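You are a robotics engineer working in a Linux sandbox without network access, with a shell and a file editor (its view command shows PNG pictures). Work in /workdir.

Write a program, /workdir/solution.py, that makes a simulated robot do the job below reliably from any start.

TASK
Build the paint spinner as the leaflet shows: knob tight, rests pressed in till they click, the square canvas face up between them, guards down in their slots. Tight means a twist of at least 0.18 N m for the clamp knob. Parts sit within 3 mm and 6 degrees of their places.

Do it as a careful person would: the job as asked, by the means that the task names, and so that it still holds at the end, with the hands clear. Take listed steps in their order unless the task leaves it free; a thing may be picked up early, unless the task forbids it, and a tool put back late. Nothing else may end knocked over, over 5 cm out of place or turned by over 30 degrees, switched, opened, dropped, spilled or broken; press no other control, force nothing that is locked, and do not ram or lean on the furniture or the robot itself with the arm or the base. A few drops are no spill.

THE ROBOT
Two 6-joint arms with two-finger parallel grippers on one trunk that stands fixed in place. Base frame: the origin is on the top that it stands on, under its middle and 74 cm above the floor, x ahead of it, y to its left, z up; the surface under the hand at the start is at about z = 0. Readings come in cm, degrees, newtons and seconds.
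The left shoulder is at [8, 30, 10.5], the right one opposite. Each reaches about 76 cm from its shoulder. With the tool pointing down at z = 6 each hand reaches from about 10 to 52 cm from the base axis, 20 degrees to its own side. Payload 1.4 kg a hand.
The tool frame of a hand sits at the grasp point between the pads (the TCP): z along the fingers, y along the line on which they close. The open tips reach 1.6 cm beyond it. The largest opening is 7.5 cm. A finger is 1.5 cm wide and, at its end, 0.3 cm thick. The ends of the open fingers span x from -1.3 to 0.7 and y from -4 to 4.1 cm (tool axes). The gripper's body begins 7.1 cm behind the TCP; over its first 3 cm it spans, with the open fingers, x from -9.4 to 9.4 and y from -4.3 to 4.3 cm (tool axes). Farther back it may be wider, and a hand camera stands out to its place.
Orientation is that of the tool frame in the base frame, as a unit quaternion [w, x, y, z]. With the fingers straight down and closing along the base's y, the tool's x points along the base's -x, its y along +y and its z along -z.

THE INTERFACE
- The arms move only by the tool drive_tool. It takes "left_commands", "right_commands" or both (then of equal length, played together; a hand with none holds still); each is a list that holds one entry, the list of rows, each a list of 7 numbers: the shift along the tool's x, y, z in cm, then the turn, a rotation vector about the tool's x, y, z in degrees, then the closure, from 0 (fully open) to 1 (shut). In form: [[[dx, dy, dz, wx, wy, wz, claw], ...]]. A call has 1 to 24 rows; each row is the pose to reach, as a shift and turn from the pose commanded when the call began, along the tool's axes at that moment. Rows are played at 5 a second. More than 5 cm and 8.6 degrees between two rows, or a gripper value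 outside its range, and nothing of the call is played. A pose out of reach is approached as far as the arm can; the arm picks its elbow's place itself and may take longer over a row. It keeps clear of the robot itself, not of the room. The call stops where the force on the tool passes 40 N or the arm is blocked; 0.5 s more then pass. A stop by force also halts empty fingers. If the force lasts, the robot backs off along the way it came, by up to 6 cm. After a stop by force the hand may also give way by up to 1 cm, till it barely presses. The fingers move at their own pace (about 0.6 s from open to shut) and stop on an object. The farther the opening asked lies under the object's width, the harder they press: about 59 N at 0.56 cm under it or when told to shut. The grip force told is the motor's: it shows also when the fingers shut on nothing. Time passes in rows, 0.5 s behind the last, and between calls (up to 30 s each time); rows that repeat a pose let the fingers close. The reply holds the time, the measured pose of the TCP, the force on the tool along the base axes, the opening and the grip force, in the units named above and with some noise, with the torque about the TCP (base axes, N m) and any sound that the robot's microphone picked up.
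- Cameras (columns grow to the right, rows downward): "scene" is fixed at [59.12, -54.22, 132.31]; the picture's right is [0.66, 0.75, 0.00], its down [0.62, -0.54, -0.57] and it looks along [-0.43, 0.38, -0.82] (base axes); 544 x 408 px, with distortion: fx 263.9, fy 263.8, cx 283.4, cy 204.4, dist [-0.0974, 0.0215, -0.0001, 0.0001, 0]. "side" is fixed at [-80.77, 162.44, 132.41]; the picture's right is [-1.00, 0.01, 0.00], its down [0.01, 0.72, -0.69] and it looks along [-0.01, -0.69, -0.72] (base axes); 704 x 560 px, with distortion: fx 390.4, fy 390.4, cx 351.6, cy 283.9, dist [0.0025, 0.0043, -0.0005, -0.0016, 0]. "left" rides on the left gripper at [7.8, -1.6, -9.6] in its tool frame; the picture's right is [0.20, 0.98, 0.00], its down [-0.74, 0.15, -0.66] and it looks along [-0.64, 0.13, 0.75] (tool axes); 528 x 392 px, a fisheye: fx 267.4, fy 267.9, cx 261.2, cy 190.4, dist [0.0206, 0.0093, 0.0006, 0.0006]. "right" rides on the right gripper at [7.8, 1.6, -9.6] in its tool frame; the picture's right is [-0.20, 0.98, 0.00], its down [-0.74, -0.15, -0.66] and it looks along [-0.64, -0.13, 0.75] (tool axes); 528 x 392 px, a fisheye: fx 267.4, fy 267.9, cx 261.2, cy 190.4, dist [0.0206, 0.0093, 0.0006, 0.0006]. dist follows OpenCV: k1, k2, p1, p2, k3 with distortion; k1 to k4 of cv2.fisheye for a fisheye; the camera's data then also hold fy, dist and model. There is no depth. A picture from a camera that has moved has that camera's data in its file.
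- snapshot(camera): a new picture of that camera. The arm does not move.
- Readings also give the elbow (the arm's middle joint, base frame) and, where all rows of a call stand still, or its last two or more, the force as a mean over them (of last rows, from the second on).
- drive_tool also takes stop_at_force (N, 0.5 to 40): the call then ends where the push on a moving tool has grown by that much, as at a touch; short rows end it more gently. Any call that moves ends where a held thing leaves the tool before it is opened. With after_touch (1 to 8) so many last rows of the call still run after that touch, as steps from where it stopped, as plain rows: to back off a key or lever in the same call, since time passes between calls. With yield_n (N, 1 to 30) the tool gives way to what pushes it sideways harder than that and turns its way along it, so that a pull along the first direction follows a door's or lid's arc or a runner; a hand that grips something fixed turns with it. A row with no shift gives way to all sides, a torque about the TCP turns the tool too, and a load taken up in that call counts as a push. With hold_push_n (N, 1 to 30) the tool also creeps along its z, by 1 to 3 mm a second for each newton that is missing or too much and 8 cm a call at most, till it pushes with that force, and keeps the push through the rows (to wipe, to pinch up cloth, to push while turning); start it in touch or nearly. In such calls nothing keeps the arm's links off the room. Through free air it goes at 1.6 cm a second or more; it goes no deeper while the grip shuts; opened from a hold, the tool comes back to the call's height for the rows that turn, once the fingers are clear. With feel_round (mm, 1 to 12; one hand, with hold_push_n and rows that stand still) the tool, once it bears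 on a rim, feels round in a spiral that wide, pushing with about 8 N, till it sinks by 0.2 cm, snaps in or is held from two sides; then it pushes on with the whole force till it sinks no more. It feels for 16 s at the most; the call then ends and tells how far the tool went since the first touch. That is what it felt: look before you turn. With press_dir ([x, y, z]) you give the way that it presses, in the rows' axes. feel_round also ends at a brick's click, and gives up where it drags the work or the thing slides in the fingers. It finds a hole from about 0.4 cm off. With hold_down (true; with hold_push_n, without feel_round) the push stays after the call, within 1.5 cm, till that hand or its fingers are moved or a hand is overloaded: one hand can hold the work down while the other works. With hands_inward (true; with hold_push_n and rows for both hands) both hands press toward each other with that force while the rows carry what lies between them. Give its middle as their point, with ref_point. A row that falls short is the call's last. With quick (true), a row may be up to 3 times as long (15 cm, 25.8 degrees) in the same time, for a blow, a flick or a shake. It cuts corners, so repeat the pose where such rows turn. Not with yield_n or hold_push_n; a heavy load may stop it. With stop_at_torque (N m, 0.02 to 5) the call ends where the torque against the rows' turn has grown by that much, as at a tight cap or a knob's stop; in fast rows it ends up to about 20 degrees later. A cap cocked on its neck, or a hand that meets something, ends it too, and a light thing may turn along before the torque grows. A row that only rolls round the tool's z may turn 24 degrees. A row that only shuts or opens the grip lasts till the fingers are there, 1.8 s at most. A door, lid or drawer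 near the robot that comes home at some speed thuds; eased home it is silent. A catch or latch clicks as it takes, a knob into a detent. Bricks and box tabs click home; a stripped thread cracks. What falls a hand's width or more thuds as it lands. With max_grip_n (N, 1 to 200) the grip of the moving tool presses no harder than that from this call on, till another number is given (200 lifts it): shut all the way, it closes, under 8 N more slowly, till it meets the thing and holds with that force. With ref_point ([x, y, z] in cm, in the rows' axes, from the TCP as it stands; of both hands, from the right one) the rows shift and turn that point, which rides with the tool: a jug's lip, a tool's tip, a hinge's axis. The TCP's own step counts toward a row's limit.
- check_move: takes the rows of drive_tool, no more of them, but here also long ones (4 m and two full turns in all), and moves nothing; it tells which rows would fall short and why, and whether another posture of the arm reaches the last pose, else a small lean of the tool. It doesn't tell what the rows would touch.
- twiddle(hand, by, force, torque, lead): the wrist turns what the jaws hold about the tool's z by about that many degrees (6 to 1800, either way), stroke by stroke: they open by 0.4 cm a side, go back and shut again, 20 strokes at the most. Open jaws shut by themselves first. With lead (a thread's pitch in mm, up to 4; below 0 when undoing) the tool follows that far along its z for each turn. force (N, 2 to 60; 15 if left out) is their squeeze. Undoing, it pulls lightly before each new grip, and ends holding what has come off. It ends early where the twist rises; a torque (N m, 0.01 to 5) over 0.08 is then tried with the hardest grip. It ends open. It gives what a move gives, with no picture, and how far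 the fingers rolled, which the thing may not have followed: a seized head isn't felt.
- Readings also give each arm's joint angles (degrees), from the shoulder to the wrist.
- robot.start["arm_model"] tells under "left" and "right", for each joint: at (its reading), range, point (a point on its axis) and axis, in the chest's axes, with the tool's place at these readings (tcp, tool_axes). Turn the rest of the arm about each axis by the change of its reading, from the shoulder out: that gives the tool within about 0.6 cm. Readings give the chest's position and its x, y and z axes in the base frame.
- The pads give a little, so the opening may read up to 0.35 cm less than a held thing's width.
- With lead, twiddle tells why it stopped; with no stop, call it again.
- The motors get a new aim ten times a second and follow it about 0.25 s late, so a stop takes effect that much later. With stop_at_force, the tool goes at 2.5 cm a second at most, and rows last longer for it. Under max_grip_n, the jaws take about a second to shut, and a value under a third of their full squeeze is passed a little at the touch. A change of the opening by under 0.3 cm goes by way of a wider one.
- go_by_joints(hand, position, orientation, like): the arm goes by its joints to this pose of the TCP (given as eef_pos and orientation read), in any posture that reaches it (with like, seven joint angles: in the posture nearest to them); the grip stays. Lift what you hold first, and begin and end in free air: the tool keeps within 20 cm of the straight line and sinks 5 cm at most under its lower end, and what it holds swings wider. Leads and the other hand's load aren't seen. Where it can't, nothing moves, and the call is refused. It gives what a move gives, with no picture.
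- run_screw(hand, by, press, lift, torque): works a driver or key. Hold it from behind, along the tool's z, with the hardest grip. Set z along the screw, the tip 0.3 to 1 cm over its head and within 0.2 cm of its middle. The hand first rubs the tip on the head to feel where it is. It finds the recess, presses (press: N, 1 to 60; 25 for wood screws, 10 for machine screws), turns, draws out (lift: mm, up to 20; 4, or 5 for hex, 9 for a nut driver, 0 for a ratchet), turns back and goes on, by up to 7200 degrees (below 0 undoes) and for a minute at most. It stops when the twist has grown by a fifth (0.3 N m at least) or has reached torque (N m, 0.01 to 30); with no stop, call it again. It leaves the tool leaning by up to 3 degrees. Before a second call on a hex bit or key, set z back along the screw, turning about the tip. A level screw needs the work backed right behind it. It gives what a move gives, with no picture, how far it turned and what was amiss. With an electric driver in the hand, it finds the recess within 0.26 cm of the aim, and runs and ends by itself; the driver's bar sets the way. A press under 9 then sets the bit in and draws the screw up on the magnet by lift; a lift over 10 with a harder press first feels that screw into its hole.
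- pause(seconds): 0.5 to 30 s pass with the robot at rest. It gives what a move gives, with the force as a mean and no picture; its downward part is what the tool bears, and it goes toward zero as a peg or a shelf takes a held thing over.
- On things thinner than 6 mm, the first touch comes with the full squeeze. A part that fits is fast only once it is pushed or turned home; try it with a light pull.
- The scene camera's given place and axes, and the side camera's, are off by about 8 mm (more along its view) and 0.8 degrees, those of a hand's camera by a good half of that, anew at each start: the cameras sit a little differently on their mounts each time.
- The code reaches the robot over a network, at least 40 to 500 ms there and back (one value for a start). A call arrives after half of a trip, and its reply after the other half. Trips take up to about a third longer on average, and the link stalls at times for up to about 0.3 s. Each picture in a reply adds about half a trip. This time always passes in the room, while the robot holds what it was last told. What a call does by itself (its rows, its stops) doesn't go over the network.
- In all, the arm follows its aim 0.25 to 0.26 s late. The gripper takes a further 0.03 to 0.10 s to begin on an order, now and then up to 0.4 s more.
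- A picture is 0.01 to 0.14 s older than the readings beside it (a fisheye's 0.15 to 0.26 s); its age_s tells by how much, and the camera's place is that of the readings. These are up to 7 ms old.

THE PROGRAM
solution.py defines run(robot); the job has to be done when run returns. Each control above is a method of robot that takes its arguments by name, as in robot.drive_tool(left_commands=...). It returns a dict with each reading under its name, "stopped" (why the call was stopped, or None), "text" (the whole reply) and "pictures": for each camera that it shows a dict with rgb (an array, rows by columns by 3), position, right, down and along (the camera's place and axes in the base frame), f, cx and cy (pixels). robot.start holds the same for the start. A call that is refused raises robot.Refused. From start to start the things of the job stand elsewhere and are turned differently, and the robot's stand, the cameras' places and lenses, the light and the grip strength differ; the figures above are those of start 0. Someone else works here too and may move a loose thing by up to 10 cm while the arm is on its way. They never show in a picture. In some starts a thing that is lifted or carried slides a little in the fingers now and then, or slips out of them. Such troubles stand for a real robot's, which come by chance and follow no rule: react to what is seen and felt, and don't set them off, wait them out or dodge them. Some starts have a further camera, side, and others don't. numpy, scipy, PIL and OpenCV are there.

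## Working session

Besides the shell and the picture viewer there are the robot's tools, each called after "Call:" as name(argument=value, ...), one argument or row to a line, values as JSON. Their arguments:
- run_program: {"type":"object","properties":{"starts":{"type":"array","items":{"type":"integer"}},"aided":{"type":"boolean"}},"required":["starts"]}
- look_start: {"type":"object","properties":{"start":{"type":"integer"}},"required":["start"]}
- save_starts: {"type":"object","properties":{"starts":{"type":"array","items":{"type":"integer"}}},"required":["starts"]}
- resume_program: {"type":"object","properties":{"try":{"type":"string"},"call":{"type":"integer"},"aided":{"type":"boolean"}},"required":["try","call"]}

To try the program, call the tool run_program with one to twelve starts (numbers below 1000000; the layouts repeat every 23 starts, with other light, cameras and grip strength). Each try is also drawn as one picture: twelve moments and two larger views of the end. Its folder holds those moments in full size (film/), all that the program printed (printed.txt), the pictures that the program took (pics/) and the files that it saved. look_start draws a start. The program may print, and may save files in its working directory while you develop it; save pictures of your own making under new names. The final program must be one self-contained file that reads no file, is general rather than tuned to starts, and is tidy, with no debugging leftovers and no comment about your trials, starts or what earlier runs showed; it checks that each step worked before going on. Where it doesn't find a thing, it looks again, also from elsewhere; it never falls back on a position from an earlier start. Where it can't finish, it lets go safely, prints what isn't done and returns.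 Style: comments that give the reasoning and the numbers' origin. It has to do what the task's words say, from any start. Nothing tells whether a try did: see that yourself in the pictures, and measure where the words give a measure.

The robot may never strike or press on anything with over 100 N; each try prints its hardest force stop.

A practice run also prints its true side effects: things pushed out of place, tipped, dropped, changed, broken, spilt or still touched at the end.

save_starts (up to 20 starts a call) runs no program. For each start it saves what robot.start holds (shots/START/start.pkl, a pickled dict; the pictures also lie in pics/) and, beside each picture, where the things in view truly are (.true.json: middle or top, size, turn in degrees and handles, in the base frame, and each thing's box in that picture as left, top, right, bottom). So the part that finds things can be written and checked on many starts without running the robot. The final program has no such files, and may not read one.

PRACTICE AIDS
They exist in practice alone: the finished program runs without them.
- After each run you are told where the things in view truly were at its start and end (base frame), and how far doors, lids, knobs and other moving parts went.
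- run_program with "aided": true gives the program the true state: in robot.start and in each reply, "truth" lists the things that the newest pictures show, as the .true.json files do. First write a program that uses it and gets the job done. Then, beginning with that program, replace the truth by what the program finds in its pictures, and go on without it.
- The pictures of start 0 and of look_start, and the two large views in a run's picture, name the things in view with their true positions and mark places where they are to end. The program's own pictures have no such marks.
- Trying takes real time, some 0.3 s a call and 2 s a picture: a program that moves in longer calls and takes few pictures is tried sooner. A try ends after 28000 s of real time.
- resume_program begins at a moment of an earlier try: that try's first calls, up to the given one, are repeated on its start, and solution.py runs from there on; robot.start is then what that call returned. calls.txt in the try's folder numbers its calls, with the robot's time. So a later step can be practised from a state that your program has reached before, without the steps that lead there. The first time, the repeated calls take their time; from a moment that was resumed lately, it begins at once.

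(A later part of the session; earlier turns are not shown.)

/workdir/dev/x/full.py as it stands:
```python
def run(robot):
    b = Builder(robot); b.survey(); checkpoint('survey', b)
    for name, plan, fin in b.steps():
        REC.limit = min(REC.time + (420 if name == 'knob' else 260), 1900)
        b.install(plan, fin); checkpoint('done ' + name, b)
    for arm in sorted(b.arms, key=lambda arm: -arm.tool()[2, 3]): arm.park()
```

```bash
cd /workdir && cat dev/src/50_bench.py
```

```text
# ------------------------------------------------------------ looking round

# How far (degrees) a hand's camera may tilt from its readings.
UNCALIBRATED = np.arange(-9, 10, 3)


class Thing:
    """One part, and how well its pictures fitted."""
    numbers = itertools.count(100)

    def __init__(self, kind, pose, score):
        self.kind, self.pose, self.score = kind, pose, score
        self.name = f"{kind.name} {next(self.numbers)}"
        self.is_sure = self.is_built_in = False
        self.bad_grasps = []

    @property
    def middle(self):
        return place(self.pose, self.kind.middle)


class Bench:
    """What is known of the bench, its walls and the things on it, and how to learn more."""

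    def __init__(self, robot):
        self.robot = robot
        # Until the bench has been looked over, all that is lower than the guards counts as
        # taken, and the walls as standing just beyond where the hands start.
        self.solids = {
            "bench": Solid.spanning([-200, -200, -50], [200, 200, 0]),
            "unseen": Solid.spanning([14, -200, 0], [200, 200, 14.5]),
            "mast foot": MAST[0], "mast": MAST[1],
            "leaflets": Solid.spanning([53, -200, 0], [200, 200, 200])}
        self.left, self.right = self.arms = [Arm(robot, hand, self.solids) for hand in SIDE]
        self.left.other, self.right.other = self.right, self.left
        self.set_wall(self.right.tool()[1, 3] - 9)
        self.views, self.base, self.fingers = [], None, {}
        self.things, self.mistaken = [], []
        self.sightings = {arm: [] for arm in self.arms}
        self.rng = np.random.default_rng(1)

    def set_wall(self, y):
        self.wall_y = y
        self.solids["side wall"] = Solid.spanning([-200, -300, 0], [200, y, 200])
        # An idle arm is folded up over its own shoulder and turned aside, as far as the wall allows.
        for arm, swing in zip(self.arms, (25, -np.clip(1.8 * (self.right.foot[1] - y - 14), 0, 45))):
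            arm.parked = np.array([swing, -25, 90, 80, 0, 0.0])

    def look(self, arm):
        self.views.append(arm.look())
        return self.views[-1]

    def raise_hands(self):
        """Straight up first, since a hand may start between two guards. The wrist's stop
        allows that height only with the tool leaning outward."""
        for arm in self.arms:
            tool = arm.tool()
            toward = heading(tool[:3, 3] - arm.foot)
            arm.straight(shift([*tool[:2, 3], 21]) @ hand_down(heading(-tool[:3, 0]), 24, toward), 1.5)
            arm.park(0)

    def measure_hand(self, arm):
        for lean in (0, -25, 25):
            if lean:
                arm.travel(arm.parked + [0, 0, 0, -15, 0, lean])
            self.fingers[arm] = measure_fingers(self.look(arm))
            if self.fingers[arm]:
                arm.errors[MOUNT_ERROR] = self.fingers[arm][0]
                return
        raise Trouble(f"the {arm.hand} camera does not show its fingers")

    def viewpoints(self, arm, count=5000):
        """Random postures that are well clear of everything and look down, with their cameras."""
        q = self.rng.uniform([-100, -35, 25, 35, -50, -114], [100, 55, 125, 86, 50, 114], (count, 6))
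        cameras = arm.tool(q) @ arm.mount()
        good = place(cameras, [0, -0.4, 0.9])[:, 2] - cameras[:, 2, 3] < -0.65
        q, cameras = q[good], cameras[good]
        good = (arm.clearance(q, 0.5) > 2.5) & (arm.tool(q)[:, 2, 3] > 11)
        return q[good], cameras[good]

    @staticmethod
    def sharpness(view, cameras, points):
        """Pixels to the cm on level ground, in the foreshortened direction; 0 where not shown."""
        sight = cameras[..., None, :3, 3] - points
        return view.shows(points, cameras) * view.focal[0] * sight[..., 2] / norm(sight) ** 2

    def look_over(self, arm, points, wanted):
        """Takes the picture that best covers `points`, each weighed by `wanted`."""
        q, cameras = self.viewpoints(arm)
        sharp = self.sharpness(self.narrow_view[arm], cameras, points)
        gain = np.clip((sharp - 4) / 3, 0, 1) @ wanted / (1 + np.abs(q - arm.q).max(1) / 300)
        arm.travel(q[gain.argmax()], 0.5, 2)
        return self.look(arm)

    def find_base(self, arm):
        points = grid([32, 38, 44], np.arange(-34, 10, 4), [TRAY_Z])
        wanted = np.ones(len(points))
        for _ in range(8):
            view = self.look_over(arm, points, wanted)
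            guess = guess_base(view, UNCALIBRATED)
            sighting = guess is not None and sight_base(view, guess, (3, 5), 9)
            if sighting:
                self.sightings[arm].append(sighting)
                return flattened(view.pose @ sighting.seen)
            wanted[view.shows(points)] *= 0.4
        raise Trouble("the spinner base is not to be seen")

    def calibrate_arm(self, arm):
        """Looks at the base from seven postures, as unlike each other as can be."""
        is_known, sightings = self.base is not None, self.sightings[arm]
        if not is_known:
            self.base = self.find_base(arm)
        taken = [arm.q]
        for _ in range(14):
            q, cameras = self.viewpoints(arm, 12000)
            good = (self.sharpness(self.narrow_view[arm], cameras, place(self.base, MARK_POINTS)) - 3).clip(0, 3).sum(1)
            q = q[good >= min(0.85 * good.max(), np.sort(good)[-25])]
            unlike = norm((q[:, None] - taken) * [2, 1, 1, 1.5, 1.5, 0.7]).min(1)
            taken.append(q[(unlike - 0.15 * np.abs(q - arm.q).max(1)).argmax()])
            arm.travel(taken[-1], 0.5, 3)
            view = self.look(arm)
            guess = self.base if len(sightings) >= 3 else guess_base(view, UNCALIBRATED)
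            sighting = guess is not None and sight_base(view, guess, (3, 5), 8)
            if sighting:
                sightings.append(sighting)
                self.base = calibrate(arm, self.fingers[arm], sightings, self.base, is_known)
            if len(sightings) == 7:
                break
        if len(sightings) < 4:
            raise Trouble(f"the {arm.hand} camera does not make out the base")
        for view in self.views:
            view.update_pose()
        arm.colour_cast = measure_colour_cast([s.view for s in sightings], self.base)

    def get_ready(self):
        self.raise_hands()
        self.narrow_view = {}
        for arm in (self.right, self.left):
            self.measure_hand(arm)
            self.narrow_view[arm] = View(self.robot.start["pictures"][arm.hand], arm, arm.q)
            self.narrow_view[arm].clear = self.narrow_view[arm].clear_of_hand(0.5)

    # The room

    def find_wall(self):
        """The side wall is no nearer than the bench's wood has been seen to go."""
        ys = np.arange(self.wall_y + 8, -130, -1.0)
        wood = plan_of(self.views, "wood", np.arange(0, 55.0), ys, 0)[0]
        is_bench = ndimage.maximum_filter1d((wood > 0.6).sum(0) >= 10, 3, origin=-1)
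        self.set_wall(min(self.wall_y, ys[is_bench.argmin()] + 1.5))

    def find_leaflets(self):
        """Leaflets lean back by about 30 degrees wherever the far side of the bench shows no wood.
        Their feet are in one line, where the wood gives way to paper, 18 cm before the wall."""
        xs, ys = np.arange(44, 66, 0.5), np.arange(self.wall_y, 90, 1.0)
        wood, seen = plan_of(self.views, "wood", xs, ys, 0, self.screens())
        paper = plan_of(self.views, "white", xs, ys, 0, self.screens())[0]
        is_bare = ~ndimage.binary_opening((wood[xs > 58] > 0.5).mean(0) < 0.4, np.ones(10))
        evidence = ((wood - paper) * seen)[:, ~is_bare].sum(1)
        foot = min(xs[np.cumsum(evidence + 1).argmax()], 58)
        del self.solids["leaflets"]
        self.solids["back wall"] = Solid.spanning([foot + 17, -200, 0], [200, 200, 200])
        for number, (run,) in enumerate(ndimage.find_objects(ndimage.label(~is_bare)[0])):
            self.solids[f"leaflet {number}"] = Solid.spanning(
                [0, ys[run][0] - 2, -1], [25, ys[run][-1] + 2, 32], shift([foot - 0.5, 0, 0]) @ turn(1, 25))

    def add_base(self):
        solids = self.solids
        solids["tray"] = Solid.spanning([-BASE_HALF, -BASE_HALF, 0], [BASE_HALF, BASE_HALF, TRAY_Z], self.base)
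        solids["seat"] = Solid(self.base @ shift(UP), [1.5, 1.5, SEAT_Z - 1.15], True)
        solids["pin"] = Solid(self.base @ shift(PIN_TOP / 2 * UP), [0.5, 0.5, PIN_TOP / 2], True)
        for side in range(4):
            frame = self.base @ turn(2, 90 * side)
            solids[f"rim {side}"] = Solid.spanning([11, -BASE_HALF, 0], [BASE_HALF, BASE_HALF, 2.7], frame)
            solids[f"post {side}"] = Solid.spanning([POST_INNER, POST_INNER, 0], [BASE_HALF, BASE_HALF, POST_TOP], frame)

    def move_base(self, base):
        """The base has been shifted, and with it all that is built onto it."""
        note('BASE MOVED', untwist(inverse(self.base) @ base))
        base = flattened(base)
        for thing in [thing for thing in self.things if thing.is_built_in]:
            self.put(thing, base @ inverse(self.base) @ thing.pose)
        self.base = base
        self.add_base()

    def screens(self, but="nothing"):
        """The solids that are large enough to hide a part from a camera."""
        names = ("guard", "canvas", "stand", "post", "rim", "hub", "mast")
        return [solid for name, solid in self.solids.items() if name.startswith(names) and not name.startswith(but)]

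    def cover(self, arm, count, near=None):
        """Takes pictures of the bench, or of the part of it `near` some places, till all of it has been seen twice."""
        for _ in range(count):
            points = grid(np.arange(4, 60, 3), np.arange(self.wall_y - 5, 42, 3), [0.5])
            times = np.zeros(len(points))
            for view in self.views:
                is_hidden = np.any([solid.hides(view.eye, points) for solid in self.screens()], 0)
                times += ramp(self.sharpness(view, view.pose, points), 4, 7) * np.where(is_hidden, 0.25, 1)
            wanted = np.clip(2 - times, 0, 2) ** 2 * (norm(points - arm.foot) < norm(points - arm.other.foot) + 8)
            if near is not None:
                wanted *= cdist(points[:, :2], near[:, :2]).min(1) < 13
            if wanted.sum() < (40 if near is None else 8):
                break
            arm.other.park()
            self.look_over(arm, points, wanted)
            self.find_wall()

    def survey(self):
        self.get_ready()
        for arm in (self.right, self.left):
            arm.other.park()
            self.calibrate_arm(arm)
            self.add_base()
            self.find_wall()
            self.cover(arm, 10 if arm is self.right else 7)
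        self.take_stock()

    def take_stock(self):
        self.recognise_all()
        self.find_leaflets()
        # What else lies about, such as another kit's parts, is flat and is only to be flown over.
        del self.solids["unseen"]
        self.solids["clutter"] = Solid.spanning([-200, -200, -50], [200, 200, 2.2])

    def recognise_all(self):
        for kind in KINDS:
            self.recognise(kind)
            for guard in [guard for guard in self.loose(GUARD) if not guard.is_sure][:1]:
                self.inspect(guard)
        self.add_supports()

    def add_supports(self):
        """The guards' stand and the canvas's block are mostly hidden, but go with what they carry."""
        guards = self.loose(GUARD)
        if len(guards) == GUARD.count or guards and "stand" not in self.solids:
            middle = np.mean([guard.middle for guard in guards], 0)
            self.solids["stand"] = Solid(upright([*middle[:2], 2], heading(guards[0].pose[:3, 0])), [6.3, 7.7, 2])
        for canvas in self.loose(CANVAS):
            self.solids["pedestal"] = Solid(shift([*canvas.middle[:2], 1.6]), [3.1, 3.1, 1.6], True)

    # The parts

    def loose(self, kind):
        return [thing for thing in self.things if thing.kind is kind and not thing.is_built_in]

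    def built(self, *kinds):
        return [thing for kind in kinds for thing in self.things if thing.kind is kind and thing.is_built_in]

    def put(self, thing, pose):
        """Notes where a thing is; with None, that it is no longer there."""
        for name in [name for name in self.solids if name.startswith(thing.name)]:
            del self.solids[name]
        self.things = [other for other in self.things if other is not thing]
        if pose is not None:
            kind, thing.pose = thing.kind, pose
            self.things.append(thing)
            # A guard has round corners and play along its slot, so a finger may brush past its end.
            half = kind.size / 2 - [0.6 * (kind is GUARD and thing.is_built_in), 0, 0]
            self.solids[thing.name] = Solid(pose @ shift(kind.middle), half, kind.is_round)
            for radius, low, high in kind.pins:
                self.solids[f"{thing.name} {low}"] = Solid(
                    pose @ shift((low + high) / 2 * UP), [radius, radius, (high - low) / 2], True)

    def ground_under(self, point):
        """The height of what a small part over this point would stand on."""
        supports = [solid for name, solid in self.solids.items() if name.startswith(("board", "tray")) or " arm" in name]
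        return max([0] + [round(2 * solid.half[2], 1) for solid in supports
                          if solid.distance(np.r_[point[:2], 0.6]) < 0])

    def best_fit(self, kind, pose, views, reaches):
        """Fits a part standing upright. A round one that fits badly so is tried leaning and lying too."""
        screens, fits = self.screens(kind.name), []
        levels = kind.levels if len(kind.levels) == 1 else {0, self.ground_under(pose[:3, 3]) or 1.2}
        for level, start in itertools.product(sorted(levels), along(pose, 1.2) if kind is GUARD else [pose]):
            start = shift((level - pose[2, 3]) * UP) @ start
            fitted, score = fit_part(kind, start, views, [1, 1, 0.02, 0.05, 0.05, 5], reaches, screens)
            hovers = kind.is_round and abs(level - self.ground_under(fitted[:3, 3])) > 0.5
            fits.append((fitted, score - 0.15 * hovers - 0.05 * (level == 1.2 and not kind.is_round)))
        pose, score = max(fits, key=lambda fit: fit[1])
        if kind.is_round and 0.2 < score < 0.8:
            slants = (45, 90) if kind.reversible else (40, 90, 180)
            axes = {tuple(np.round(hand_down(0, 180 - slant, yaw)[:3, 2], 3) + 0) for slant, yaw in grid(slants, range(0, 360, 45))}
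            for axis in sorted(axes):
                start = kind.resting(pose[:3, 3], np.array(axis), 0.3 * pose[2, 3])
                fit = fit_part(kind, start, views, [0.7, 0.7, 0.7, 20, 20, 1], reaches, screens)
                if fit[1] > score + 0.06 and place(fit[0], kind.middle)[2] > kind.middle[2] - 0.2:
                    fits.append(fit)
        pose, score = max(fits, key=lambda fit: fit[1])
        return kind.turned_over(pose) if kind.reversible and tilt(pose) > 90 else pose, score

    def views_of(self, kind, pose):
        """The pictures at hand that would show a part at this pose, best first."""
        face = place(pose, kind.pieces[0].mean(0) * UP)
        views = [view for view in self.views if view.shows(face)
                 and not any(solid.hides(view.eye, face) for solid in self.screens(kind.name))]
        return sorted(views, key=lambda view: norm(view.eye - face) / (0.2 + view.shows(place(pose, kind.pieces[0])).mean()))

    def recognise(self, kind):
        """Picks the parts of a kind that are still missing out of the pictures at hand."""
        missing = kind.count - sum(thing.kind is kind for thing in self.things)
        if not missing:
            return
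        taken = [self.solids[thing.name] for thing in self.things if thing.kind.tint == kind.tint]
        taken += [Solid(shift(point), [1.2, 1.2, 1], True) for other, point in self.mistaken if other is kind]
        found = []
        for pose in likely_places(kind, self.views, (-2, self.wall_y - 2), (66, 46), missing + (9 if kind is SPACER else 3),
                                  self.screens(kind.name), taken):
            found.append(Thing(kind, *self.best_fit(kind, pose, self.views_of(kind, pose)[:5], (5, 3, 2))))
            if sum(thing.score > 0.8 for thing in found) >= missing:
                break
        for thing in sorted(found, key=lambda thing: -thing.score):
            is_new = all(norm(thing.middle - other.middle) > 1.5 for other in self.things if other.kind is kind)
            if missing and is_new and thing.score > 0.35:
                thing.is_sure = thing.score > 0.78 and tilt(thing.pose) < 5 and kind is not GUARD
                self.put(thing, thing.pose)
                missing -= 1
        note(kind.name, *['%.2f%s' % (t.score, '*' * (t in self.things)) for t in found])

    def camera_postures(self, arm, point, near, far, other_q=None, width=0.45, count=9000):
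        """Random free postures, with their cameras, that have `point` above the fingers in the picture
        or, with a larger `width`, beside them."""
        draw = self.rng.uniform
        tools = hand_down(draw(-180, 180, count), draw(0, 75, count), draw(-180, 180, count))
        cameras = tools @ arm.mount()
        across = draw(-width, width, count)
        in_picture = unit(np.c_[across, draw(-0.45, -0.3 + ramp(abs(across), 0.45, 1.3)), np.ones(count)])
        rays = (cameras[:, :3, :3] @ in_picture[..., None])[..., 0]
        tools[:, :3, 3] = point - rays * draw(near, far, (count, 1)) - cameras[:, :3, 3]
        q = arm.joints_for(tools)
        q = q[room_in_joints(q) > 3][:900]
        if len(q):
            q = q[arm.clearance(q, 0.5, other_q=other_q) > 2.5]
        return q, arm.tool(q) @ arm.mount()

    def would_show(self, arm, cameras, points, screens):
        """For each of a hand's camera poses, which of the points it would show."""
        is_hidden = np.any([screen.hides(cameras[:, None, :3, 3], points) for screen in screens], 0)
        return self.narrow_view[arm].shows(points, cameras) & ~is_hidden

    def look_closely(self, thing, count):
        """Close pictures of a thing from unlike sides. From straight above, the ceiling light would glare on it."""
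        kind, views = thing.kind, []
        arm = min(self.arms, key=lambda arm: norm(thing.middle - arm.foot) + 15 * SIDE[arm.hand])
        q, cameras = self.camera_postures(arm, thing.middle, 12.5 + 0.75 * kind.size[0], 28 + 0.6 * kind.size[0], arm.other.parked)
        sights = cameras[:, :3, 3] - thing.middle
        shown = self.would_show(arm, cameras, place(thing.pose, kind.balls()[:, :3]), self.screens(kind.name))
        cost = norm(sights) / 5 + np.abs(unit(sights)[:, 2] - 0.75) * 6 - 10 * shown.mean(1)
        for _ in range(count if len(q) else 0):
            best = (cost + np.abs(q - arm.q).max(1) / 150).argmin()
            cost += 3 * (unit(sights) @ unit(sights[best])).clip(0) ** 2
            arm.travel(q[best], 0.5, 3)
            views.append(self.look(arm))
        return views

    def inspect(self, thing):
        """Three close pictures settle what a thing is and how it lies."""
        kind, views = thing.kind, self.look_closely(thing, 3)
        if kind is GUARD:
            return self.measure_guards(thing, views)
        start = upright(thing.middle * [1, 1, 0], heading(thing.pose[:3, 0]))
        pose, thing.score = self.best_fit(kind, start, views, (12, 8, 5, 3, 2))
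        # Only yellow parts have look-alikes: each other, and brass nuts of other kits.
        thing.is_sure = thing.score > (0.6 if kind.tint == "yellow" else 0.42)
        self.put(thing, pose if thing.is_sure else None)
        if not thing.is_sure:
            self.mistaken.append((kind, thing.middle))
        note('inspect', thing.name, thing.score, place(pose, kind.middle), tilt(pose))

    def measure_guards(self, first, views):
        """Close pictures of one guard show its neighbours too. Their upright ends tell where they are lengthwise."""
        self.recognise(GUARD)
        for guard in [guard for guard in self.loose(GUARD) if norm(guard.middle - first.middle) < 14]:
            pose, score = best_of(GUARD_FACE, along(guard.pose, 0.9), views, [1, 0.3, 0.05, 0.5, 0.5, 2], self.screens(guard.name))
            note('measure', guard.name, score, untwist(inverse(guard.pose) @ pose))
            guard.is_sure = score > 0.3
            self.put(guard, pose if guard.is_sure else None if guard is first else guard.pose)

    def look_again(self, near=None):
        """Takes stock anew, of the whole bench or `near` some places. Older pictures no longer count."""
        self.views, self.mistaken = [], []
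        for arm in (self.right, self.left):
            self.cover(arm, 10 if near is None else 4, near)
        for thing in [thing for thing in self.things if not thing.is_built_in]:
            views = self.views_of(thing.kind, thing.pose)
            if len(views) > 1 and norm(views[1].eye - thing.middle) < 40:
                self.put(thing, None)
        self.recognise_all()

    def find(self, kind):
        """A loose part of this kind whose place is sure. One that is missing is looked for in the
        pictures at hand, then twice more all over the bench."""
        for search in range(7):
            for thing in sorted(self.loose(kind), key=lambda thing: (not thing.is_sure, -thing.score)):
                if not thing.is_sure:
                    self.inspect(thing)
                if thing.is_sure:
                    return thing
            if search in (2, 4):
                self.look_again()
            else:
                self.recognise(kind)
        raise Trouble(f"no {kind.name} is to be seen")
```

```bash
cd /workdir && cat dev/harness.py dev/build.py dev/t11.py dev/two.sh dev/n.sh dev/g.sh
```

```text
# ======================= development harness (not in the final program)
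import pickle as _pk, time as _tm, traceback as _tb
np.set_printoptions(precision=2, suppress=True, linewidth=170)
class Rec:
    def __init__(s, robot):
        s._r = robot; s.start = robot.start; s.Refused = robot.Refused; s.log = []; s.truth = {}; s.time = 0; s.n = s.n0 = 0; s.last_truth = []; s.real = {}; s.limit = 1e9
        s._note('start', {}, robot.start)
    def _note(s, n, k, r):
        s.time = r.get('time', s.time)
        if r.get('truth'):
            s.last_truth = r['truth']
            for t in r['truth']:
                L = s.truth.setdefault(t['name'], [])
                L[:] = [u for u in L if norm(np.subtract(u['centre'], t['centre'])) > 1.5] + [t]
        c = dict(r); c['pictures'] = {h: dict(p, rgb=cv2.imencode('.png', p['rgb'])[1]) for h, p in r.get('pictures', {}).items()}
        s.log.append((n, k, c))
    def __getattr__(s, n):
        def f(**k):
            t = _tm.time(); s.n += 1
            if s.time > s.limit: s.n -= 1; raise TimeoutError('dev time limit')
            try: r = getattr(s._r, n)(**k)
            except s._r.Refused as e:
                s.log.append((n, k, {'refused': str(e)})); raise
            s.real[n] = s.real.get(n, 0) + _tm.time() - t
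            s._note(n, k, r)
            if r.get('stopped'): note('stopped:', r['stopped'][:150])
            for l in r.get('text', '').split('\n'):
                if n != 'snapshot' and not l.startswith(('time', 'left_', 'right_', 'chest', 'head', 'stopped', 'left joints', 'right joints', 'hardest', 'stops so')): note('text:', l[:300])
            return r
        return f
REC = None
def note(*a): print('[%d %.0fs]' % (REC.n, REC.time) if REC else '', *[round(float(x), 2) if isinstance(x, (float, np.floating)) else x for x in a], file=_NOTES, flush=True)
import sys as _sys
_NOTES = _sys.stdout
class _P(_pk.Pickler):
    def persistent_id(s, o):
        if isinstance(o, Rec): return 'REC'
        if isinstance(o, Kind): return [k for k, v in globals().items() if v is o][0]
        if isinstance(o, type) and globals().get(o.__name__) is o: return o.__name__
class _U(_pk.Unpickler):
    def persistent_load(s, n): return globals()[n]
def checkpoint(label, b, *more):
    note('CHECKPOINT', label)
    if hasattr(type(REC._r), 'is_replay'): return
    keep = b.views, b.sightings; b.views, b.sightings = [], {a: [] for a in b.arms}
    _P(open('state%d.pkl' % REC.n, 'wb')).dump((REC.n, REC.truth, b, more)); b.views, b.sightings = keep
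def restore(path):
    REC.n, REC.truth, b, more = _U(open('/workdir/runs/%s/state%d.pkl' % path, 'rb')).load(); REC.n0 = REC.n
    return (b, *more)
TN={'bearing':'ball bearing','spacer':'brass spacer','hub':'spinner hub','black arm':'black spinner arm','orange arm':'orange spinner arm','knob':'clamp knob','rest':'canvas rest','canvas':'square canvas','guard':'splash guard'}
def tell(*kinds):
    if 'spinner base' not in REC.truth: return ''
    tb=REC.truth['spinner base'][-1]; B=inverse(upright([*tb['centre'][:2],0],tb['yaw']+90)); out=''
    for kind in kinds:
      for t in REC.last_truth:
        p=place(B,np.array(t['centre']))
        if t['name']==TN[kind.name] and norm(p[:2])<15: out+=' | %s %.1f,%.1f z%s y%d t%d'%(kind.name[:3],*p[:2],t['foot_top_z'][0],wrap(t['yaw']-tb['yaw']-90),t['tilt'])
    return out
def rel(b,P): return '(%.2f %.2f %.2f t%.1f y%.1f)'%(*untwist(inverse(b.base)@P)[:3],tilt(P),heading((inverse(b.base)@P)[:3,0]))
def sense(arm): return 'F%d,%d,%d M%.2f w%.2f'%(*arm.force.round(0),arm.reply[arm.hand+'_wrist_torque'][2],arm.width)
_run = run
def run(robot):
    global REC, _NOTES
    live = not hasattr(type(robot), 'is_replay')
    if live: _NOTES = open('notes.txt', 'w')
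    REC = Rec(robot); t = _tm.time(); c = _tm.process_time()
    try: _run(REC)
    except Exception:
        if not live: raise
        print(_tb.format_exc().splitlines()[-1][-100:]); note(_tb.format_exc())
    note('real', round(_tm.time() - t), 'cpu', round(_tm.process_time() - c), {k: round(v) for k, v in REC.real.items()})
    if live: _pk.dump(REC.log, open('log.pkl', 'wb'))
_LAY=[[38.9, -19.0, -84.0], [34.5, -14.0, -90.0], [35.8, -28.0, -88.0], [37.9, -5.6, -90.0], [39.9, -9.5, -92.0], [38.4, 0.1, -90.0], [39.5, -3.9, -92.0], [39.6, -20.1, -87.0], [40.1, -9.7, -92.0], [39.0, 1.2, -93.0], [39.5, 1.0, -90.0], [38.5, -27.7, -91.0], [39.7, 0.1, -93.0], [39.5, -19.0, -90.0], [38.7, -27.9, -91.0], [39.5, -9.0, -90.0], [39.5, -29.0, -90.0], [39.5, -9.0, -90.0], [39.5, -14.0, -90.0], [37.4, -12.7, -90.0], [39.0, -8.8, -89.0], [39.7, -19.1, -89.0], [38.0, -8.7, -90.0]]
def layout():
    t=[t for t in REC.start["truth"] if t["name"]=="spinner base"][0]; return int(norm(np.array(_LAY)-(t["centre"][:2]+[t["yaw"]])).argmin())
import glob,sys
src=''.join(open(f).read() for f in sorted(glob.glob('/workdir/dev/src/*.py')))
for f in sys.argv[1:]: src+='\n'+open(f).read()
src+=open('/workdir/dev/harness.py').read()
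compile(src,'solution.py','exec'); open('/workdir/solution.py','w').write(src)
# whole job on a kinematic stand-in from true layouts: tests planning only. usage: t11.py part(0/1) [list]
import sys,json; sys.path.insert(0,'dev')
import lib
from lib import *
class Fake:
    Refused=ZeroDivisionError
    def __init__(s,n):
        s.start=pickle.load(open(f'shots/{n}/start.pkl','rb')); s.r={k:v for k,v in s.start.items() if k!='pictures'}; s.r['text']='click'
        s.T={h:chain(h,Arm(s,h,{}).q)[-1] for h in SIDE}; s.minw={h:0 for h in SIDE}; s.strokes=0; s.calls=0
    def drive_tool(s,**k):
        s.r['stopped']=None; s.calls+=1
        for h in SIDE:
            if h+'_commands' in k:
                r=np.array(k[h+'_commands'][0][-1]); s.T[h]=s.T[h]@twist(r[:6]); q=joints_of(h,s.T[h]); g=-SIDE[h]
                s.r.update({h+'_joint angles':[g*q[0],q[1],0,q[2],q[3],90+g*q[4],g*q[5]],h+'_eef_pos':s.T[h][:3,3],h+'_grip_width':max(s.minw[h],7.5*(1-r[6]))}); s.r['time']+=len(k[h+'_commands'][0])/5+.8
                s.r[h+'_wrist_torque']=[0,0,.5*(s.strokes>3)]
        if 'stop_at_torque' in k:
            s.strokes+=1
            if s.strokes>3: s.r['stopped']='torque'
        return dict(s.r)
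class B(Builder):
    first={SPACER:shift([18,-8,0]),BEARING:shift([18,-8,0])}
    def sight_loose(s,h,r): s.robot.minw[h.arm.hand]=grip_width(h.kind)-.1; s.robot.r['time']+=.5
    def look_at_base(s,*a): s.robot.r['time']+=1.5; return []
    def aim(s,*a): s.robot.r['time']+=1.5
    def sight_cross(s,*a): pass
    def fit_built(s,t,p,*a): return p,1
    def look_again(s,*a): pass
    def find(s,k):
        if not s.loose(k): t=Thing(k,s.first[k],1); s.put(t,t.pose)
        t=min(s.loose(k),key=lambda t:tilt(t.pose)); s.first=dict(s.first); s.first[k]=t.pose; return t
    def grip_cross(s,arm,*a): s.robot.minw[arm.hand]=2.7; super().grip_cross(arm,*a)
    def free_helper(s):
        super().free_helper(); s.robot.minw={h:0 for h in SIDE}
    def feel(s,h): return True
def scene(s):
    r=Fake(s); b=B(r); T={}
    for f in glob.glob(f'shots/{s}/**/*.true.json',recursive=True):
        J=json.load(open(f))
        for t in (J if isinstance(J,list) else [v for v in J.values() if isinstance(v,list)][0]):
            if t not in T.setdefault(t['name'],[]) and all(u['centre']!=t['centre'] for u in T[t['name']]): T[t['name']].append(t)
    t=T['spinner base'][0]; b.base=upright([*t['centre'][:2],0],t['yaw']+90); b.add_base(); b.set_wall(min(b.wall_y,b.base[1,3]-49))
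    b.raise_hands()
    del b.solids['unseen']; b.solids['leaflets']=Solid.spanning([0,b.wall_y+20,-1],[25,b.wall_y+66,32],shift([b.base[0,3]+15,0,0])@turn(1,25))
    b.solids["clutter"] = Solid.spanning([-200, -200, -50], [200, 200, 2.2])
    for k in KINDS:
        for t in T.get(TN.get(k.name,'spinner parts board'),[]):
            th=Thing(k,true_pose({'W':np.eye(4)},k,t),1); th.tilt=t['tilt']; b.put(th,th.pose)
    b.add_supports(); b.narrow_view={}
    for arm in b.arms:
        b.narrow_view[arm] = View(r.start["pictures"][arm.hand], arm, arm.q); b.narrow_view[arm].clear = b.narrow_view[arm].clear_of_hand(0.5)
    return b
OUT=[]
def nt(*a):
    if a[0]=='==': OUT.append('%s%.0f'%(a[2][0],a[3]))
    elif a[0]=='TROUBLE': OUT.append('!'+a[1][9:-2])
    elif a[0]=='guards' and min(a[1])>3: OUT.append(''.join('FLNR....'[i] for i in a[2])+str(a[3]))
    elif a[0]=='steady': OUT.append("(%d,%d)"%(a[1],a[3]))
lib.note=nt; lib.rel=lib.tell=lib.sense=lambda *a:''
if __name__=='__main__':
  S=eval(sys.argv[2]) if len(sys.argv)>2 else range(23)
  for s in list(S)[int(sys.argv[1])::2]:
    b=scene(s); OUT.clear(); T0=time.time()
    steps=b.steps(); import os
    if os.environ.get('G'):
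        steps=steps[12:]
        for t in list(b.things):
            if t.kind not in (GUARD,BOARD): b.put(t,None)
        c=Thing(CANVAS,None,1); c.is_built_in=True; b.put(c,b.base@upright(CANVAS_Z*UP,20))
    for name,plan,fin in steps[:int(os.environ.get('N',99))]:
        OUT.append(name.split()[-1 if 'bear' in name else 0][:3].upper()); t0=time.time()
        try: b.install(plan,fin)
        except Exception as e:
            import traceback; OUT.append('FAILED '+(repr(e) if isinstance(e,Trouble) else traceback.format_exc()[-700:])); break
        if time.time()-t0>15: OUT.append('[%ds]'%(time.time()-t0))
    print(s,*OUT,'| cpu',round(time.time()-T0),'sim',round(b.robot.r['time']),flush=True)
export OMP_NUM_THREADS=1 OPENBLAS_NUM_THREADS=1; python3 $1 0 $2 > /tmp/a 2>&1 & python3 $1 1 $2 > /tmp/b 2>&1; wait; cat /tmp/a /tmp/b
# n.sh run            -> overview ; n.sh run from to [grep -v pattern] -> details
f=/workdir/runs/$1/notes.txt
if [ -z "$2" ]; then grep -E "TROUBLE|CHECKPOINT|BASE MOVED|real " $f | sed -E 's/CHECKPOINT (done )?//; s/TROUBLE //; s/[A-Za-z]*\(.(.*).\)/!\1/; s/^\[([0-9]+) [0-9]+s\]/\1/; s/ \{.*//' | cut -c1-60 | tr '\n' ';'; echo
else awk -v a=$2 -v b=$3 '{n=substr($1,2)+0; if (n>=a && n<=b) print}' $f | grep -vE "${4:-anchor}" | sed -E 's/ +/ /g; s/^\[([0-9]+) [0-9]+s\]/\1/; s/stopped in row [0-9]+ //; s/; the commanded.*//' | cut -c1-190; fi
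# guard notes without other guards' truth
sh /workdir/dev/n.sh $1 $2 $3 'anchor|sight guard|text:|stopped' | python3 -c "
import sys,re
for l in sys.stdin:
    p=l.rstrip().split(' | '); m=re.search(r'\((\S+) (\S+) ',p[0])
    if len(p)>1 and m:
        x,y=map(float,m.groups())
        def d(s):
            try: a,b=map(float,s.split()[1].split(',')); return (a-x)**2+(b-y)**2
            except: return 1e9
        p=[p[0],min(p[1:],key=d)]
    print(' |'.join(p[:2]).replace('gua ','').replace('guard ','')[:150])
"
```

```bash
cd /workdir && cat dev/lib.py | head -80; cat dev/ed.py; python3 dev/build.py dev/x/full.py && (time sh dev/two.sh dev/t11.py '[7,10]')
```

```text
import glob,pickle,sys,time
exec(compile(''.join(open(f).read() for f in sorted(glob.glob('/workdir/dev/src/*.py'))),'/workdir/dev/all.py','exec'))
open('/workdir/dev/all.py','w').write(''.join(open(f).read() for f in sorted(glob.glob('/workdir/dev/src/*.py'))))
np.set_printoptions(precision=2,suppress=True,linewidth=170)
def note(*a): print(*a)
class _R: pass
def load_views(path):
    D=pickle.load(open(path+'/views.pkl','rb')); st=pickle.load(open('/workdir/shots/3/start.pkl','rb')); r=_R(); r.start=st
    arms={h:Arm(r,h,{}) for h in SIDE}; V=[]
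    for d in D['views']:
        a=arms[d['hand']]; a.errors=d['errors']; a.width=d['width']
        v=View(dict(st['pictures'][d['hand']],rgb=cv2.imdecode(d['rgb'],1)),a,d['q']); v.tag=d['tag']; V.append(v)
    for a in arms.values(): a.colour_cast=measure_colour_cast([v for v in V if v.arm is a][:8],D['base'])
    D['V']=V; del D['views']; return D
def mosaic(ims,n,path='/workdir/dev/a.png'):
    h=max(i.shape[0] for i in ims); w=max(i.shape[1] for i in ims); R=(len(ims)+n-1)//n
    M=np.zeros((R*h,n*w,3),np.uint8)
    for k,i in enumerate(ims): M[k//n*h:k//n*h+i.shape[0],k%n*w:k%n*w+i.shape[1]]=i if i.ndim==3 else i[...,None]
    cv2.imwrite(path,M[...,::-1])
def crop(v,p,half,size,img=None):
    c=v.pixels(np.array(p,float)) if len(p)==3 else np.array(p,float); s=size/(2*half)
    M=np.array([[s,0,size/2-s*c[0]],[0,s,size/2-s*c[1]]]); return cv2.warpAffine(v.rgb if img is None else img,M,(size,size),flags=cv2.INTER_CUBIC),M
def rect(v,p,half,size):
    "upright perspective crop centred on p; half in cm"
    d=unit(p-v.eye); r=unit(np.cross(d,UP)); dn=np.cross(d,r); a=np.linspace(-half,half,size)
    P=p+a[None,:,None]*r+a[:,None,None]*dn; px=v.pixels(P).astype(np.float32)
    def to(X):
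        X=np.asarray(X,float)-v.eye; X=X*(norm(p-v.eye)/(X@d))[...,None]; return np.stack([X@r,X@dn],-1)/half*(size-1)/2+(size-1)/2
    return cv2.remap(v.rgb,px[...,0],px[...,1],cv2.INTER_CUBIC),to
SURVEYS=['runs/007_start0','runs/007_start3']+sorted(glob.glob('runs/008_*'))
TN={'bearing':'ball bearing','spacer':'brass spacer','hub':'spinner hub','black arm':'black spinner arm','orange arm':'orange spinner arm','knob':'clamp knob','rest':'canvas rest','canvas':'square canvas','guard':'splash guard'}
def true_pose(D,k,t): return D['W']@upright(t['centre'],t['yaw'])@shift(-k.middle-UP*{'hub':1.3,'rest':.15}.get(k.name,0))
def draw(k,P,v,half=None,size=200,reach=2.5):
    im,to=rect(v,place(P,k.pieces[0].mean(0)*[0,0,1]),half or k.size.max()*.55+1.2,size); tr=trace(k,P,v,reach)
    if tr:
        for p,m in zip(to(place(P,tr[0])),tr[3]): cv2.circle(im,tuple((p*8).round().astype(int)),5,(int(255*(1-m)),int(255*m),255*int(m<.5)),-1,cv2.LINE_AA,3)
    return im
def wire(im,to,S,col=(0,255,0)):
    if S.is_round: E=[(a,b) for z in (-1,1) for R in [ring(S.half[0],z*S.half[2])] for a,b in zip(R,np.roll(R,1,0))]
    else:
        C=grid([-1,1],[-1,1],[-1,1]); E=[(a*S.half,b*S.half) for a in C for b in C if (b-a).sum()==2 and np.abs(b-a).sum()==2]
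    for a,b in E:
        p=to(place(S.pose,np.linspace(a,b,8))); cv2.polylines(im,[np.clip(p*8,-1e5,1e5).round().astype(np.int32)],False,col,1,cv2.LINE_AA,3)
def bench_of(D):
    r=_R(); r.start=pickle.load(open('/workdir/shots/3/start.pkl','rb')); b=Bench(r); b.base=D['base']
    for a in b.arms:
        o=[v.arm for v in D['V'] if v.arm.hand==a.hand][0]; a.errors=o.errors; a.colour_cast=o.colour_cast
    b.add_base(); return b
def against_truth(b,W,truth):
    out=[]
    for t in b.things:
        k=t.kind; d=[(place(t.pose,k.middle+UP*{'hub':1.3,'rest':.15}.get(k.name,0))-place(W,np.array(u['centre'])),u['tilt']) for u in truth.get(TN.get(k.name,'spinner parts board'),[])]
        d=min(d,key=lambda x:norm(x[0])) if d else (np.ones(3)*9,0)
        if k is not BOARD and (5>norm(d[0])>.65 or norm(d[0])>7 or abs(d[0][2])>.3 or abs(d[1]-tilt(t.pose))>4 or not t.is_sure): out.append('%s %.2f %s tilt %d/%d'%(k.name,t.score,d[0].round(1),tilt(t.pose),d[1]))
    return '; '.join(out+['NO '+k.name for k in KINDS if sum(t.kind is k for t in b.things)<k.count])
def why(b,arm,tools,opening,ignore=()):
    import collections
    q=arm.joints_for(tools.reshape(-1,4,4)); ok=room_in_joints(q)>2; C=collections.Counter(joints=int((~ok).sum())); best=(-99,)
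    for i in np.flatnonzero(ok):
        c,r=arm.balls(q[i],opening,NO_LOAD); tot=float(arm.clearance(q[i],opening,NO_LOAD,('clutter','other arm',*ignore)))
        g={n:(s.distance(c)-r) for n,s in b.solids.items() if not n.startswith(('clutter',*ignore))}; n=min(g,key=lambda n:g[n].min())
        key='ok' if tot>.05 else 'wrist' if tot==-99 else 'own' if tot<g[n].min()-1e-6 else n[:8]+':%.1f'%r[g[n].argmin()]
        C[key]+=1
        if tot>best[0]: best=(round(tot,2),key,n,int(i),q[i].round())
    return C.most_common(7),best
def closeups(kinds=None,pat='*'):
    r=_R(); r.start=pickle.load(open('/workdir/shots/3/start.pkl','rb'))
    for f in sorted(glob.glob('/workdir/dev/data/%s.pkl'%pat)):
        for c in pickle.load(open(f,'rb')):
            if kinds and c['kind'] not in kinds: continue
            c['run']=f[18:-4]; c['k']=k=[k for k in KINDS if k.name==c['kind']][0]; c['V']=[]
            for d in c['views']:
                a=Arm(r,d['hand'],{}); a.errors,a.colour_cast,a.width,a.q=d['errors'],d['cast'],d['width'],d['q']
                v=View(dict(d['pic'],rgb=cv2.imdecode(d['pic']['rgb'],1)),a,d['q']); v.pose,v.doubt=d['pose'],d['doubt']; c['V'].append(v)
            c['true']=true_pose(c,k,c['t']) if c['t'] else None
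            yield c
def fits(pat,who=None,kind=None):
    r=_R(); r.start=pickle.load(open('/workdir/shots/3/start.pkl','rb'))
    def arm(hand,q,width,errors):
        a=Arm(r,hand,{}); a.q,a.width,a.errors=q,width,errors; return a
import glob
def edit(n,*pairs):
    p=glob.glob('/workdir/dev/src/%s*.py'%n)[0] if isinstance(n,int) else n; s=open(p).read()
    for a,b in zip(pairs[::2],pairs[1::2]):
        if isinstance(a,tuple):
            assert s.count(a[0])==1,(s.count(a[0]),a[0]); i=s.index(a[0]); j=s.index(a[1],i+1) if a[1] else len(s); s=s[:i]+b+s[j:]
        else:
            assert s.count(a)==1,(s.count(a),a); s=s.replace(a,b)
    open(p,'w').write(s)
7 BEA r0 SPA r0 BEA r0 HUB r0 BLA r0 ORA r0 KNO r0 RES (1,0) r0 RES (1,60) r0 RES (1,90) r0 RES (1,90) r0 CAN r4 GUA NFLR5 r1 GUA l1 GUA r1 GUA l6 | cpu 43 sim 1412
10 BEA r0 SPA r0 BEA r0 HUB r0 BLA r1 ORA r1 KNO r0 RES (14,0) r1 RES (23,-180) r0 RES (16,0) r4 RES (7,90) r0 CAN r3 GUA NLRF4 l0 GUA l0 GUA l2 GUA l3 | cpu 63 sim 1279
real	1m4.019s
user	1m44.227s
sys	0m2.613s
```

```bash
cd /workdir && sed -n 1,229p dev/src/10_geom.py
```

```text
"""Builds the paint spinner: bearing, spacer, bearing, hub, black arm, orange arm,
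knob, four rests, canvas, four guards.

Lengths are in cm, angles in degrees and forces in newtons, in the robot's base frame.
"""
import contextlib
import functools
import heapq
import itertools

import cv2
import numpy as np
from scipy import ndimage
from scipy.optimize import least_squares
from scipy.spatial.distance import cdist
from scipy.spatial.transform import Rotation

UP = np.array([0.0, 0.0, 1.0])


class Trouble(Exception):
    """A step did not work; the text says what was seen or felt."""


class Lost(Trouble):
    """A part is not where it was: it has been moved, or has slipped from the fingers."""


class OutOfReach(Trouble):
    """The robot would not go all the way to a pose."""


# ---------------------------------------------------------------- geometry
# A pose is a 4 x 4 matrix. All helpers take stacks of them as well.

def turn(axis, angle):
    """The pose that turns about coordinate axis 0, 1 or 2."""
    a = np.radians(angle)
    pose = np.zeros(np.shape(a) + (4, 4)) + np.eye(4)
    i, j = (axis + 1) % 3, (axis + 2) % 3
    pose[..., i, i] = pose[..., j, j] = np.cos(a)
    pose[..., j, i] = np.sin(a)
    pose[..., i, j] = -np.sin(a)
    return pose


def shift(vector):
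    pose = np.zeros(np.shape(vector)[:-1] + (4, 4)) + np.eye(4)
    pose[..., :3, 3] = vector
    return pose


def twist(six):
    """The pose made of a shift and a rotation vector."""
    pose = shift(six[:3])
    pose[:3, :3] = cv2.Rodrigues(np.radians(six[3:]))[0]
    return pose


def untwist(pose):
    return np.r_[pose[:3, 3], Rotation.from_matrix(pose[:3, :3]).as_rotvec(degrees=True)]


def inverse(pose):
    return np.linalg.inv(pose)


def place(pose, points):
    """Points given in the frame of a pose, in the frame around it."""
    if np.ndim(points) == 1:
        return pose[..., :3, :3] @ np.asarray(points, float) + pose[..., :3, 3]
    return points @ np.swapaxes(pose[..., :3, :3], -1, -2) + pose[..., None, :3, 3]


def norm(vectors):
    return np.sqrt(np.einsum("...i,...i", vectors, vectors))


def unit(vectors):
    return vectors / (norm(vectors)[..., None] + 1e-12)


def wrap(angle, period=360):
    return (angle + period / 2) % period - period / 2


def heading(vector):
    return np.degrees(np.arctan2(vector[..., 1], vector[..., 0]))


def tilt(pose):
    """How far the z axis of a pose is from straight up."""
    return np.degrees(np.arccos(np.clip(pose[..., 2, 2], -1, 1)))


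def upright(point, yaw=0.0):
    return shift(point) @ turn(2, yaw)


def flattened(pose):
    """The upright pose on the bench under a pose."""
    return upright(pose[:3, 3] * [1, 1, 0], heading(pose[:3, 0]))


def between(a, b, share):
    return a @ twist(share * untwist(inverse(a) @ b))


def grid(*axes):
    """All combinations of the values given, one in each row."""
    return np.stack(np.meshgrid(*axes, indexing="ij"), -1).reshape(-1, len(axes)).astype(float)


def hand_down(yaw, lean=0.0, toward=0.0):
    """The tool pointing down, its camera facing `yaw`, then leant to point `toward`."""
    return turn(2, toward) @ turn(1, -lean) @ turn(2, yaw - toward) @ turn(1, 180)


def solve(residuals, start, rounds=6):
    """Gauss-Newton steps; returns the solution and its information matrix."""
    x = np.array(start, float)
    for _ in range(rounds):
        r = residuals(x)
        jac = np.array([residuals(x + 1e-4 * e) - r for e in np.eye(len(x))]).T / 1e-4
        step = np.linalg.lstsq(jac, -r, rcond=None)[0]
        x += step
        if np.abs(step).max() < 2e-3:
            break
    return x, jac.T @ jac


class Solid:
    """A box or an upright cylinder about the origin of a pose, to be kept clear of."""

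    def __init__(self, pose, half, is_round=False):
        self.pose, self.half, self.is_round = pose, np.array(half, float), is_round
        self.inward = inverse(pose)

    @classmethod
    def spanning(cls, low, high, frame=np.eye(4)):
        low, high = np.array(low, float), np.array(high, float)
        return cls(frame @ shift((low + high) / 2), np.abs(high - low) / 2)

    def distance(self, points):
        x, y, z = np.abs(np.moveaxis(place(self.inward, points), -1, 0))
        beyond = [np.sqrt(x * x + y * y) - self.half[0]] if self.is_round else [x - self.half[0], y - self.half[1]]
        beyond.append(z - self.half[2])
        return np.sqrt(sum(np.maximum(d, 0) ** 2 for d in beyond)) + np.minimum(functools.reduce(np.maximum, beyond), 0)

    def hides(self, eye, points):
        a = place(self.inward, eye)
        d = place(self.inward, points) - a + 1e-9
        near, far = (-self.half - a) / d, (self.half - a) / d
        enter, leave = np.minimum(near, far).max(-1), np.maximum(near, far).min(-1)
        return (enter < leave) & (enter < 1) & (leave > 0)


# -------------------------------------------------------------- kinematics
# The links are those of robot.start["arm_model"], with its idle third joint left out
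# and the left arm's mirrored joints counted in the sense of the right arm's.

SIDE = {"left": 1, "right": -1}
LINKS = np.array([[6, 0, 10.5], [2, 0, 0], [0, 0, 26.404], [24.5, 0, 6], [0, 0, -7.4], [0, 0, 0]])
SHOULDER_Y = 30.0
TCP = np.array([4.4, 0, 16.63])
Q_MIN = np.array([-148, -88, 2, -88, -88, -118.0])
Q_MAX = np.array([148, 118, 175, 88, 88, 118.0])


def chain(hand, q, link_errors=0.0):
    """The frames of the six joints and, last, that of the tool."""
    links = LINKS + link_errors
    turns = (turn(2, q[..., 0]), turn(1, q[..., 1]), turn(1, q[..., 2] - 90), turn(1, q[..., 3] - 90),
             turn(0, -q[..., 4]), turn(1, 180) @ turn(2, q[..., 5]))
    frames = [shift([0, SHOULDER_Y * SIDE[hand], 0])]
    for link, joint in zip(links, turns):
        frames.append(frames[-1] @ shift(link) @ joint)
    return frames[1:] + [frames[-1] @ shift(TCP)]


def joints_of(hand, pose):
    """The elbow-up joint angles that read as this tool pose; NaN out of reach."""
    wrist = place(pose, -TCP) - LINKS[0] - [0, SHOULDER_Y * SIDE[hand], 0]
    swing = heading(wrist)
    local = turn(2, -swing) @ pose
    sideways = np.degrees(np.arcsin(np.clip(-local[..., 1, 2], -1, 1)))
    pitch = np.arctan2(-local[..., 0, 2], -local[..., 2, 2])
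    rolled = turn(1, 180) @ turn(0, sideways) @ turn(1, -np.degrees(pitch)) @ local
    out = norm(wrist[..., :2]) - LINKS[1, 0] - LINKS[4, 2] * np.sin(pitch)
    high = wrist[..., 2] - LINKS[4, 2] * np.cos(pitch)
    upper, fore = norm(LINKS[2]), norm(LINKS[3])
    c = (out ** 2 + high ** 2 - upper ** 2 - fore ** 2) / (2 * upper * fore)
    bend = np.arccos(np.where(np.abs(c) <= 1, c, np.nan))
    shoulder = np.degrees(np.arctan2(out, high) - np.arctan2(fore * np.sin(bend), upper + fore * c))
    elbow = np.degrees(bend + np.arctan2(LINKS[3, 2], LINKS[3, 0]))
    return np.stack([swing, shoulder, elbow, np.degrees(pitch) + 180 - shoulder - elbow, sideways,
                     heading(rolled[..., :3, 0])], -1)


def sag(q):
    """How far gravity bends each joint beyond its reading: the moments of the links' weights (N m)
    times the joints' give (degrees to the N m), as fitted to hand-camera pictures."""
    upper, fore, wrist = np.radians(np.cumsum(q[..., 1:4], -1) - [0, 13.8, 0]).T
    moments = np.cumsum([1.6 * np.sin(wrist), 5.1 * np.sin(fore), 8.6 * np.sin(upper)], 0)[::-1].T
    return moments * [0.046, 0.04, 0.19] @ np.eye(3, 6, 1)


def room_in_joints(q):
    """Degrees left to the nearest joint stop; negative out of reach."""
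    return np.nan_to_num(np.minimum(q - Q_MIN, Q_MAX - q).min(-1), nan=-99)


@functools.lru_cache(maxsize=None)
def hand_balls(hand, opening):
    """The hand as balls (x, y, z, radius) in the tool frame: the two wedge-shaped fingers (FINGER_EDGES,
    and a heel behind those) at one or several openings, the gripper's body, the camera and the wrist."""
    balls = []
    for z in (1.42, 0.7, -0.2, -1.2, -2.4, -3.6, -4.9, -6):
        r = np.interp(z, [-7, -4.9, -1.2, 1.4], [1.3, 1.2, 0.4, 0.18])
        back = np.interp(z, [-6, -4.9, 1.4], [-9.8, -6.5, -0.75])
        for x in np.linspace(back + r, 0.58 - r, int((0.58 - back) / (0.7 + r)) + 1):
            balls += [(x, s * (width / 2 + r), z, r) for s, width in grid([-1, 1], np.unique(opening))]
    balls += [(x, y, -8.6, 1.6) for x, y in grid([-8, -5.6, -3.2, -0.8], [-2.8, 0, 2.8])]
    y = -1.6 * SIDE[hand]
    balls += [(7.9, y, -9.7, 2.3), (4.6, y / 2, -12.3, 1.5), (1.5, 0, -14, 1.5)]
    balls += [(-4.4, 0, -12, 3.4), (-4.4, 0, -16.6, 4.4)]
    return np.array(balls)
```

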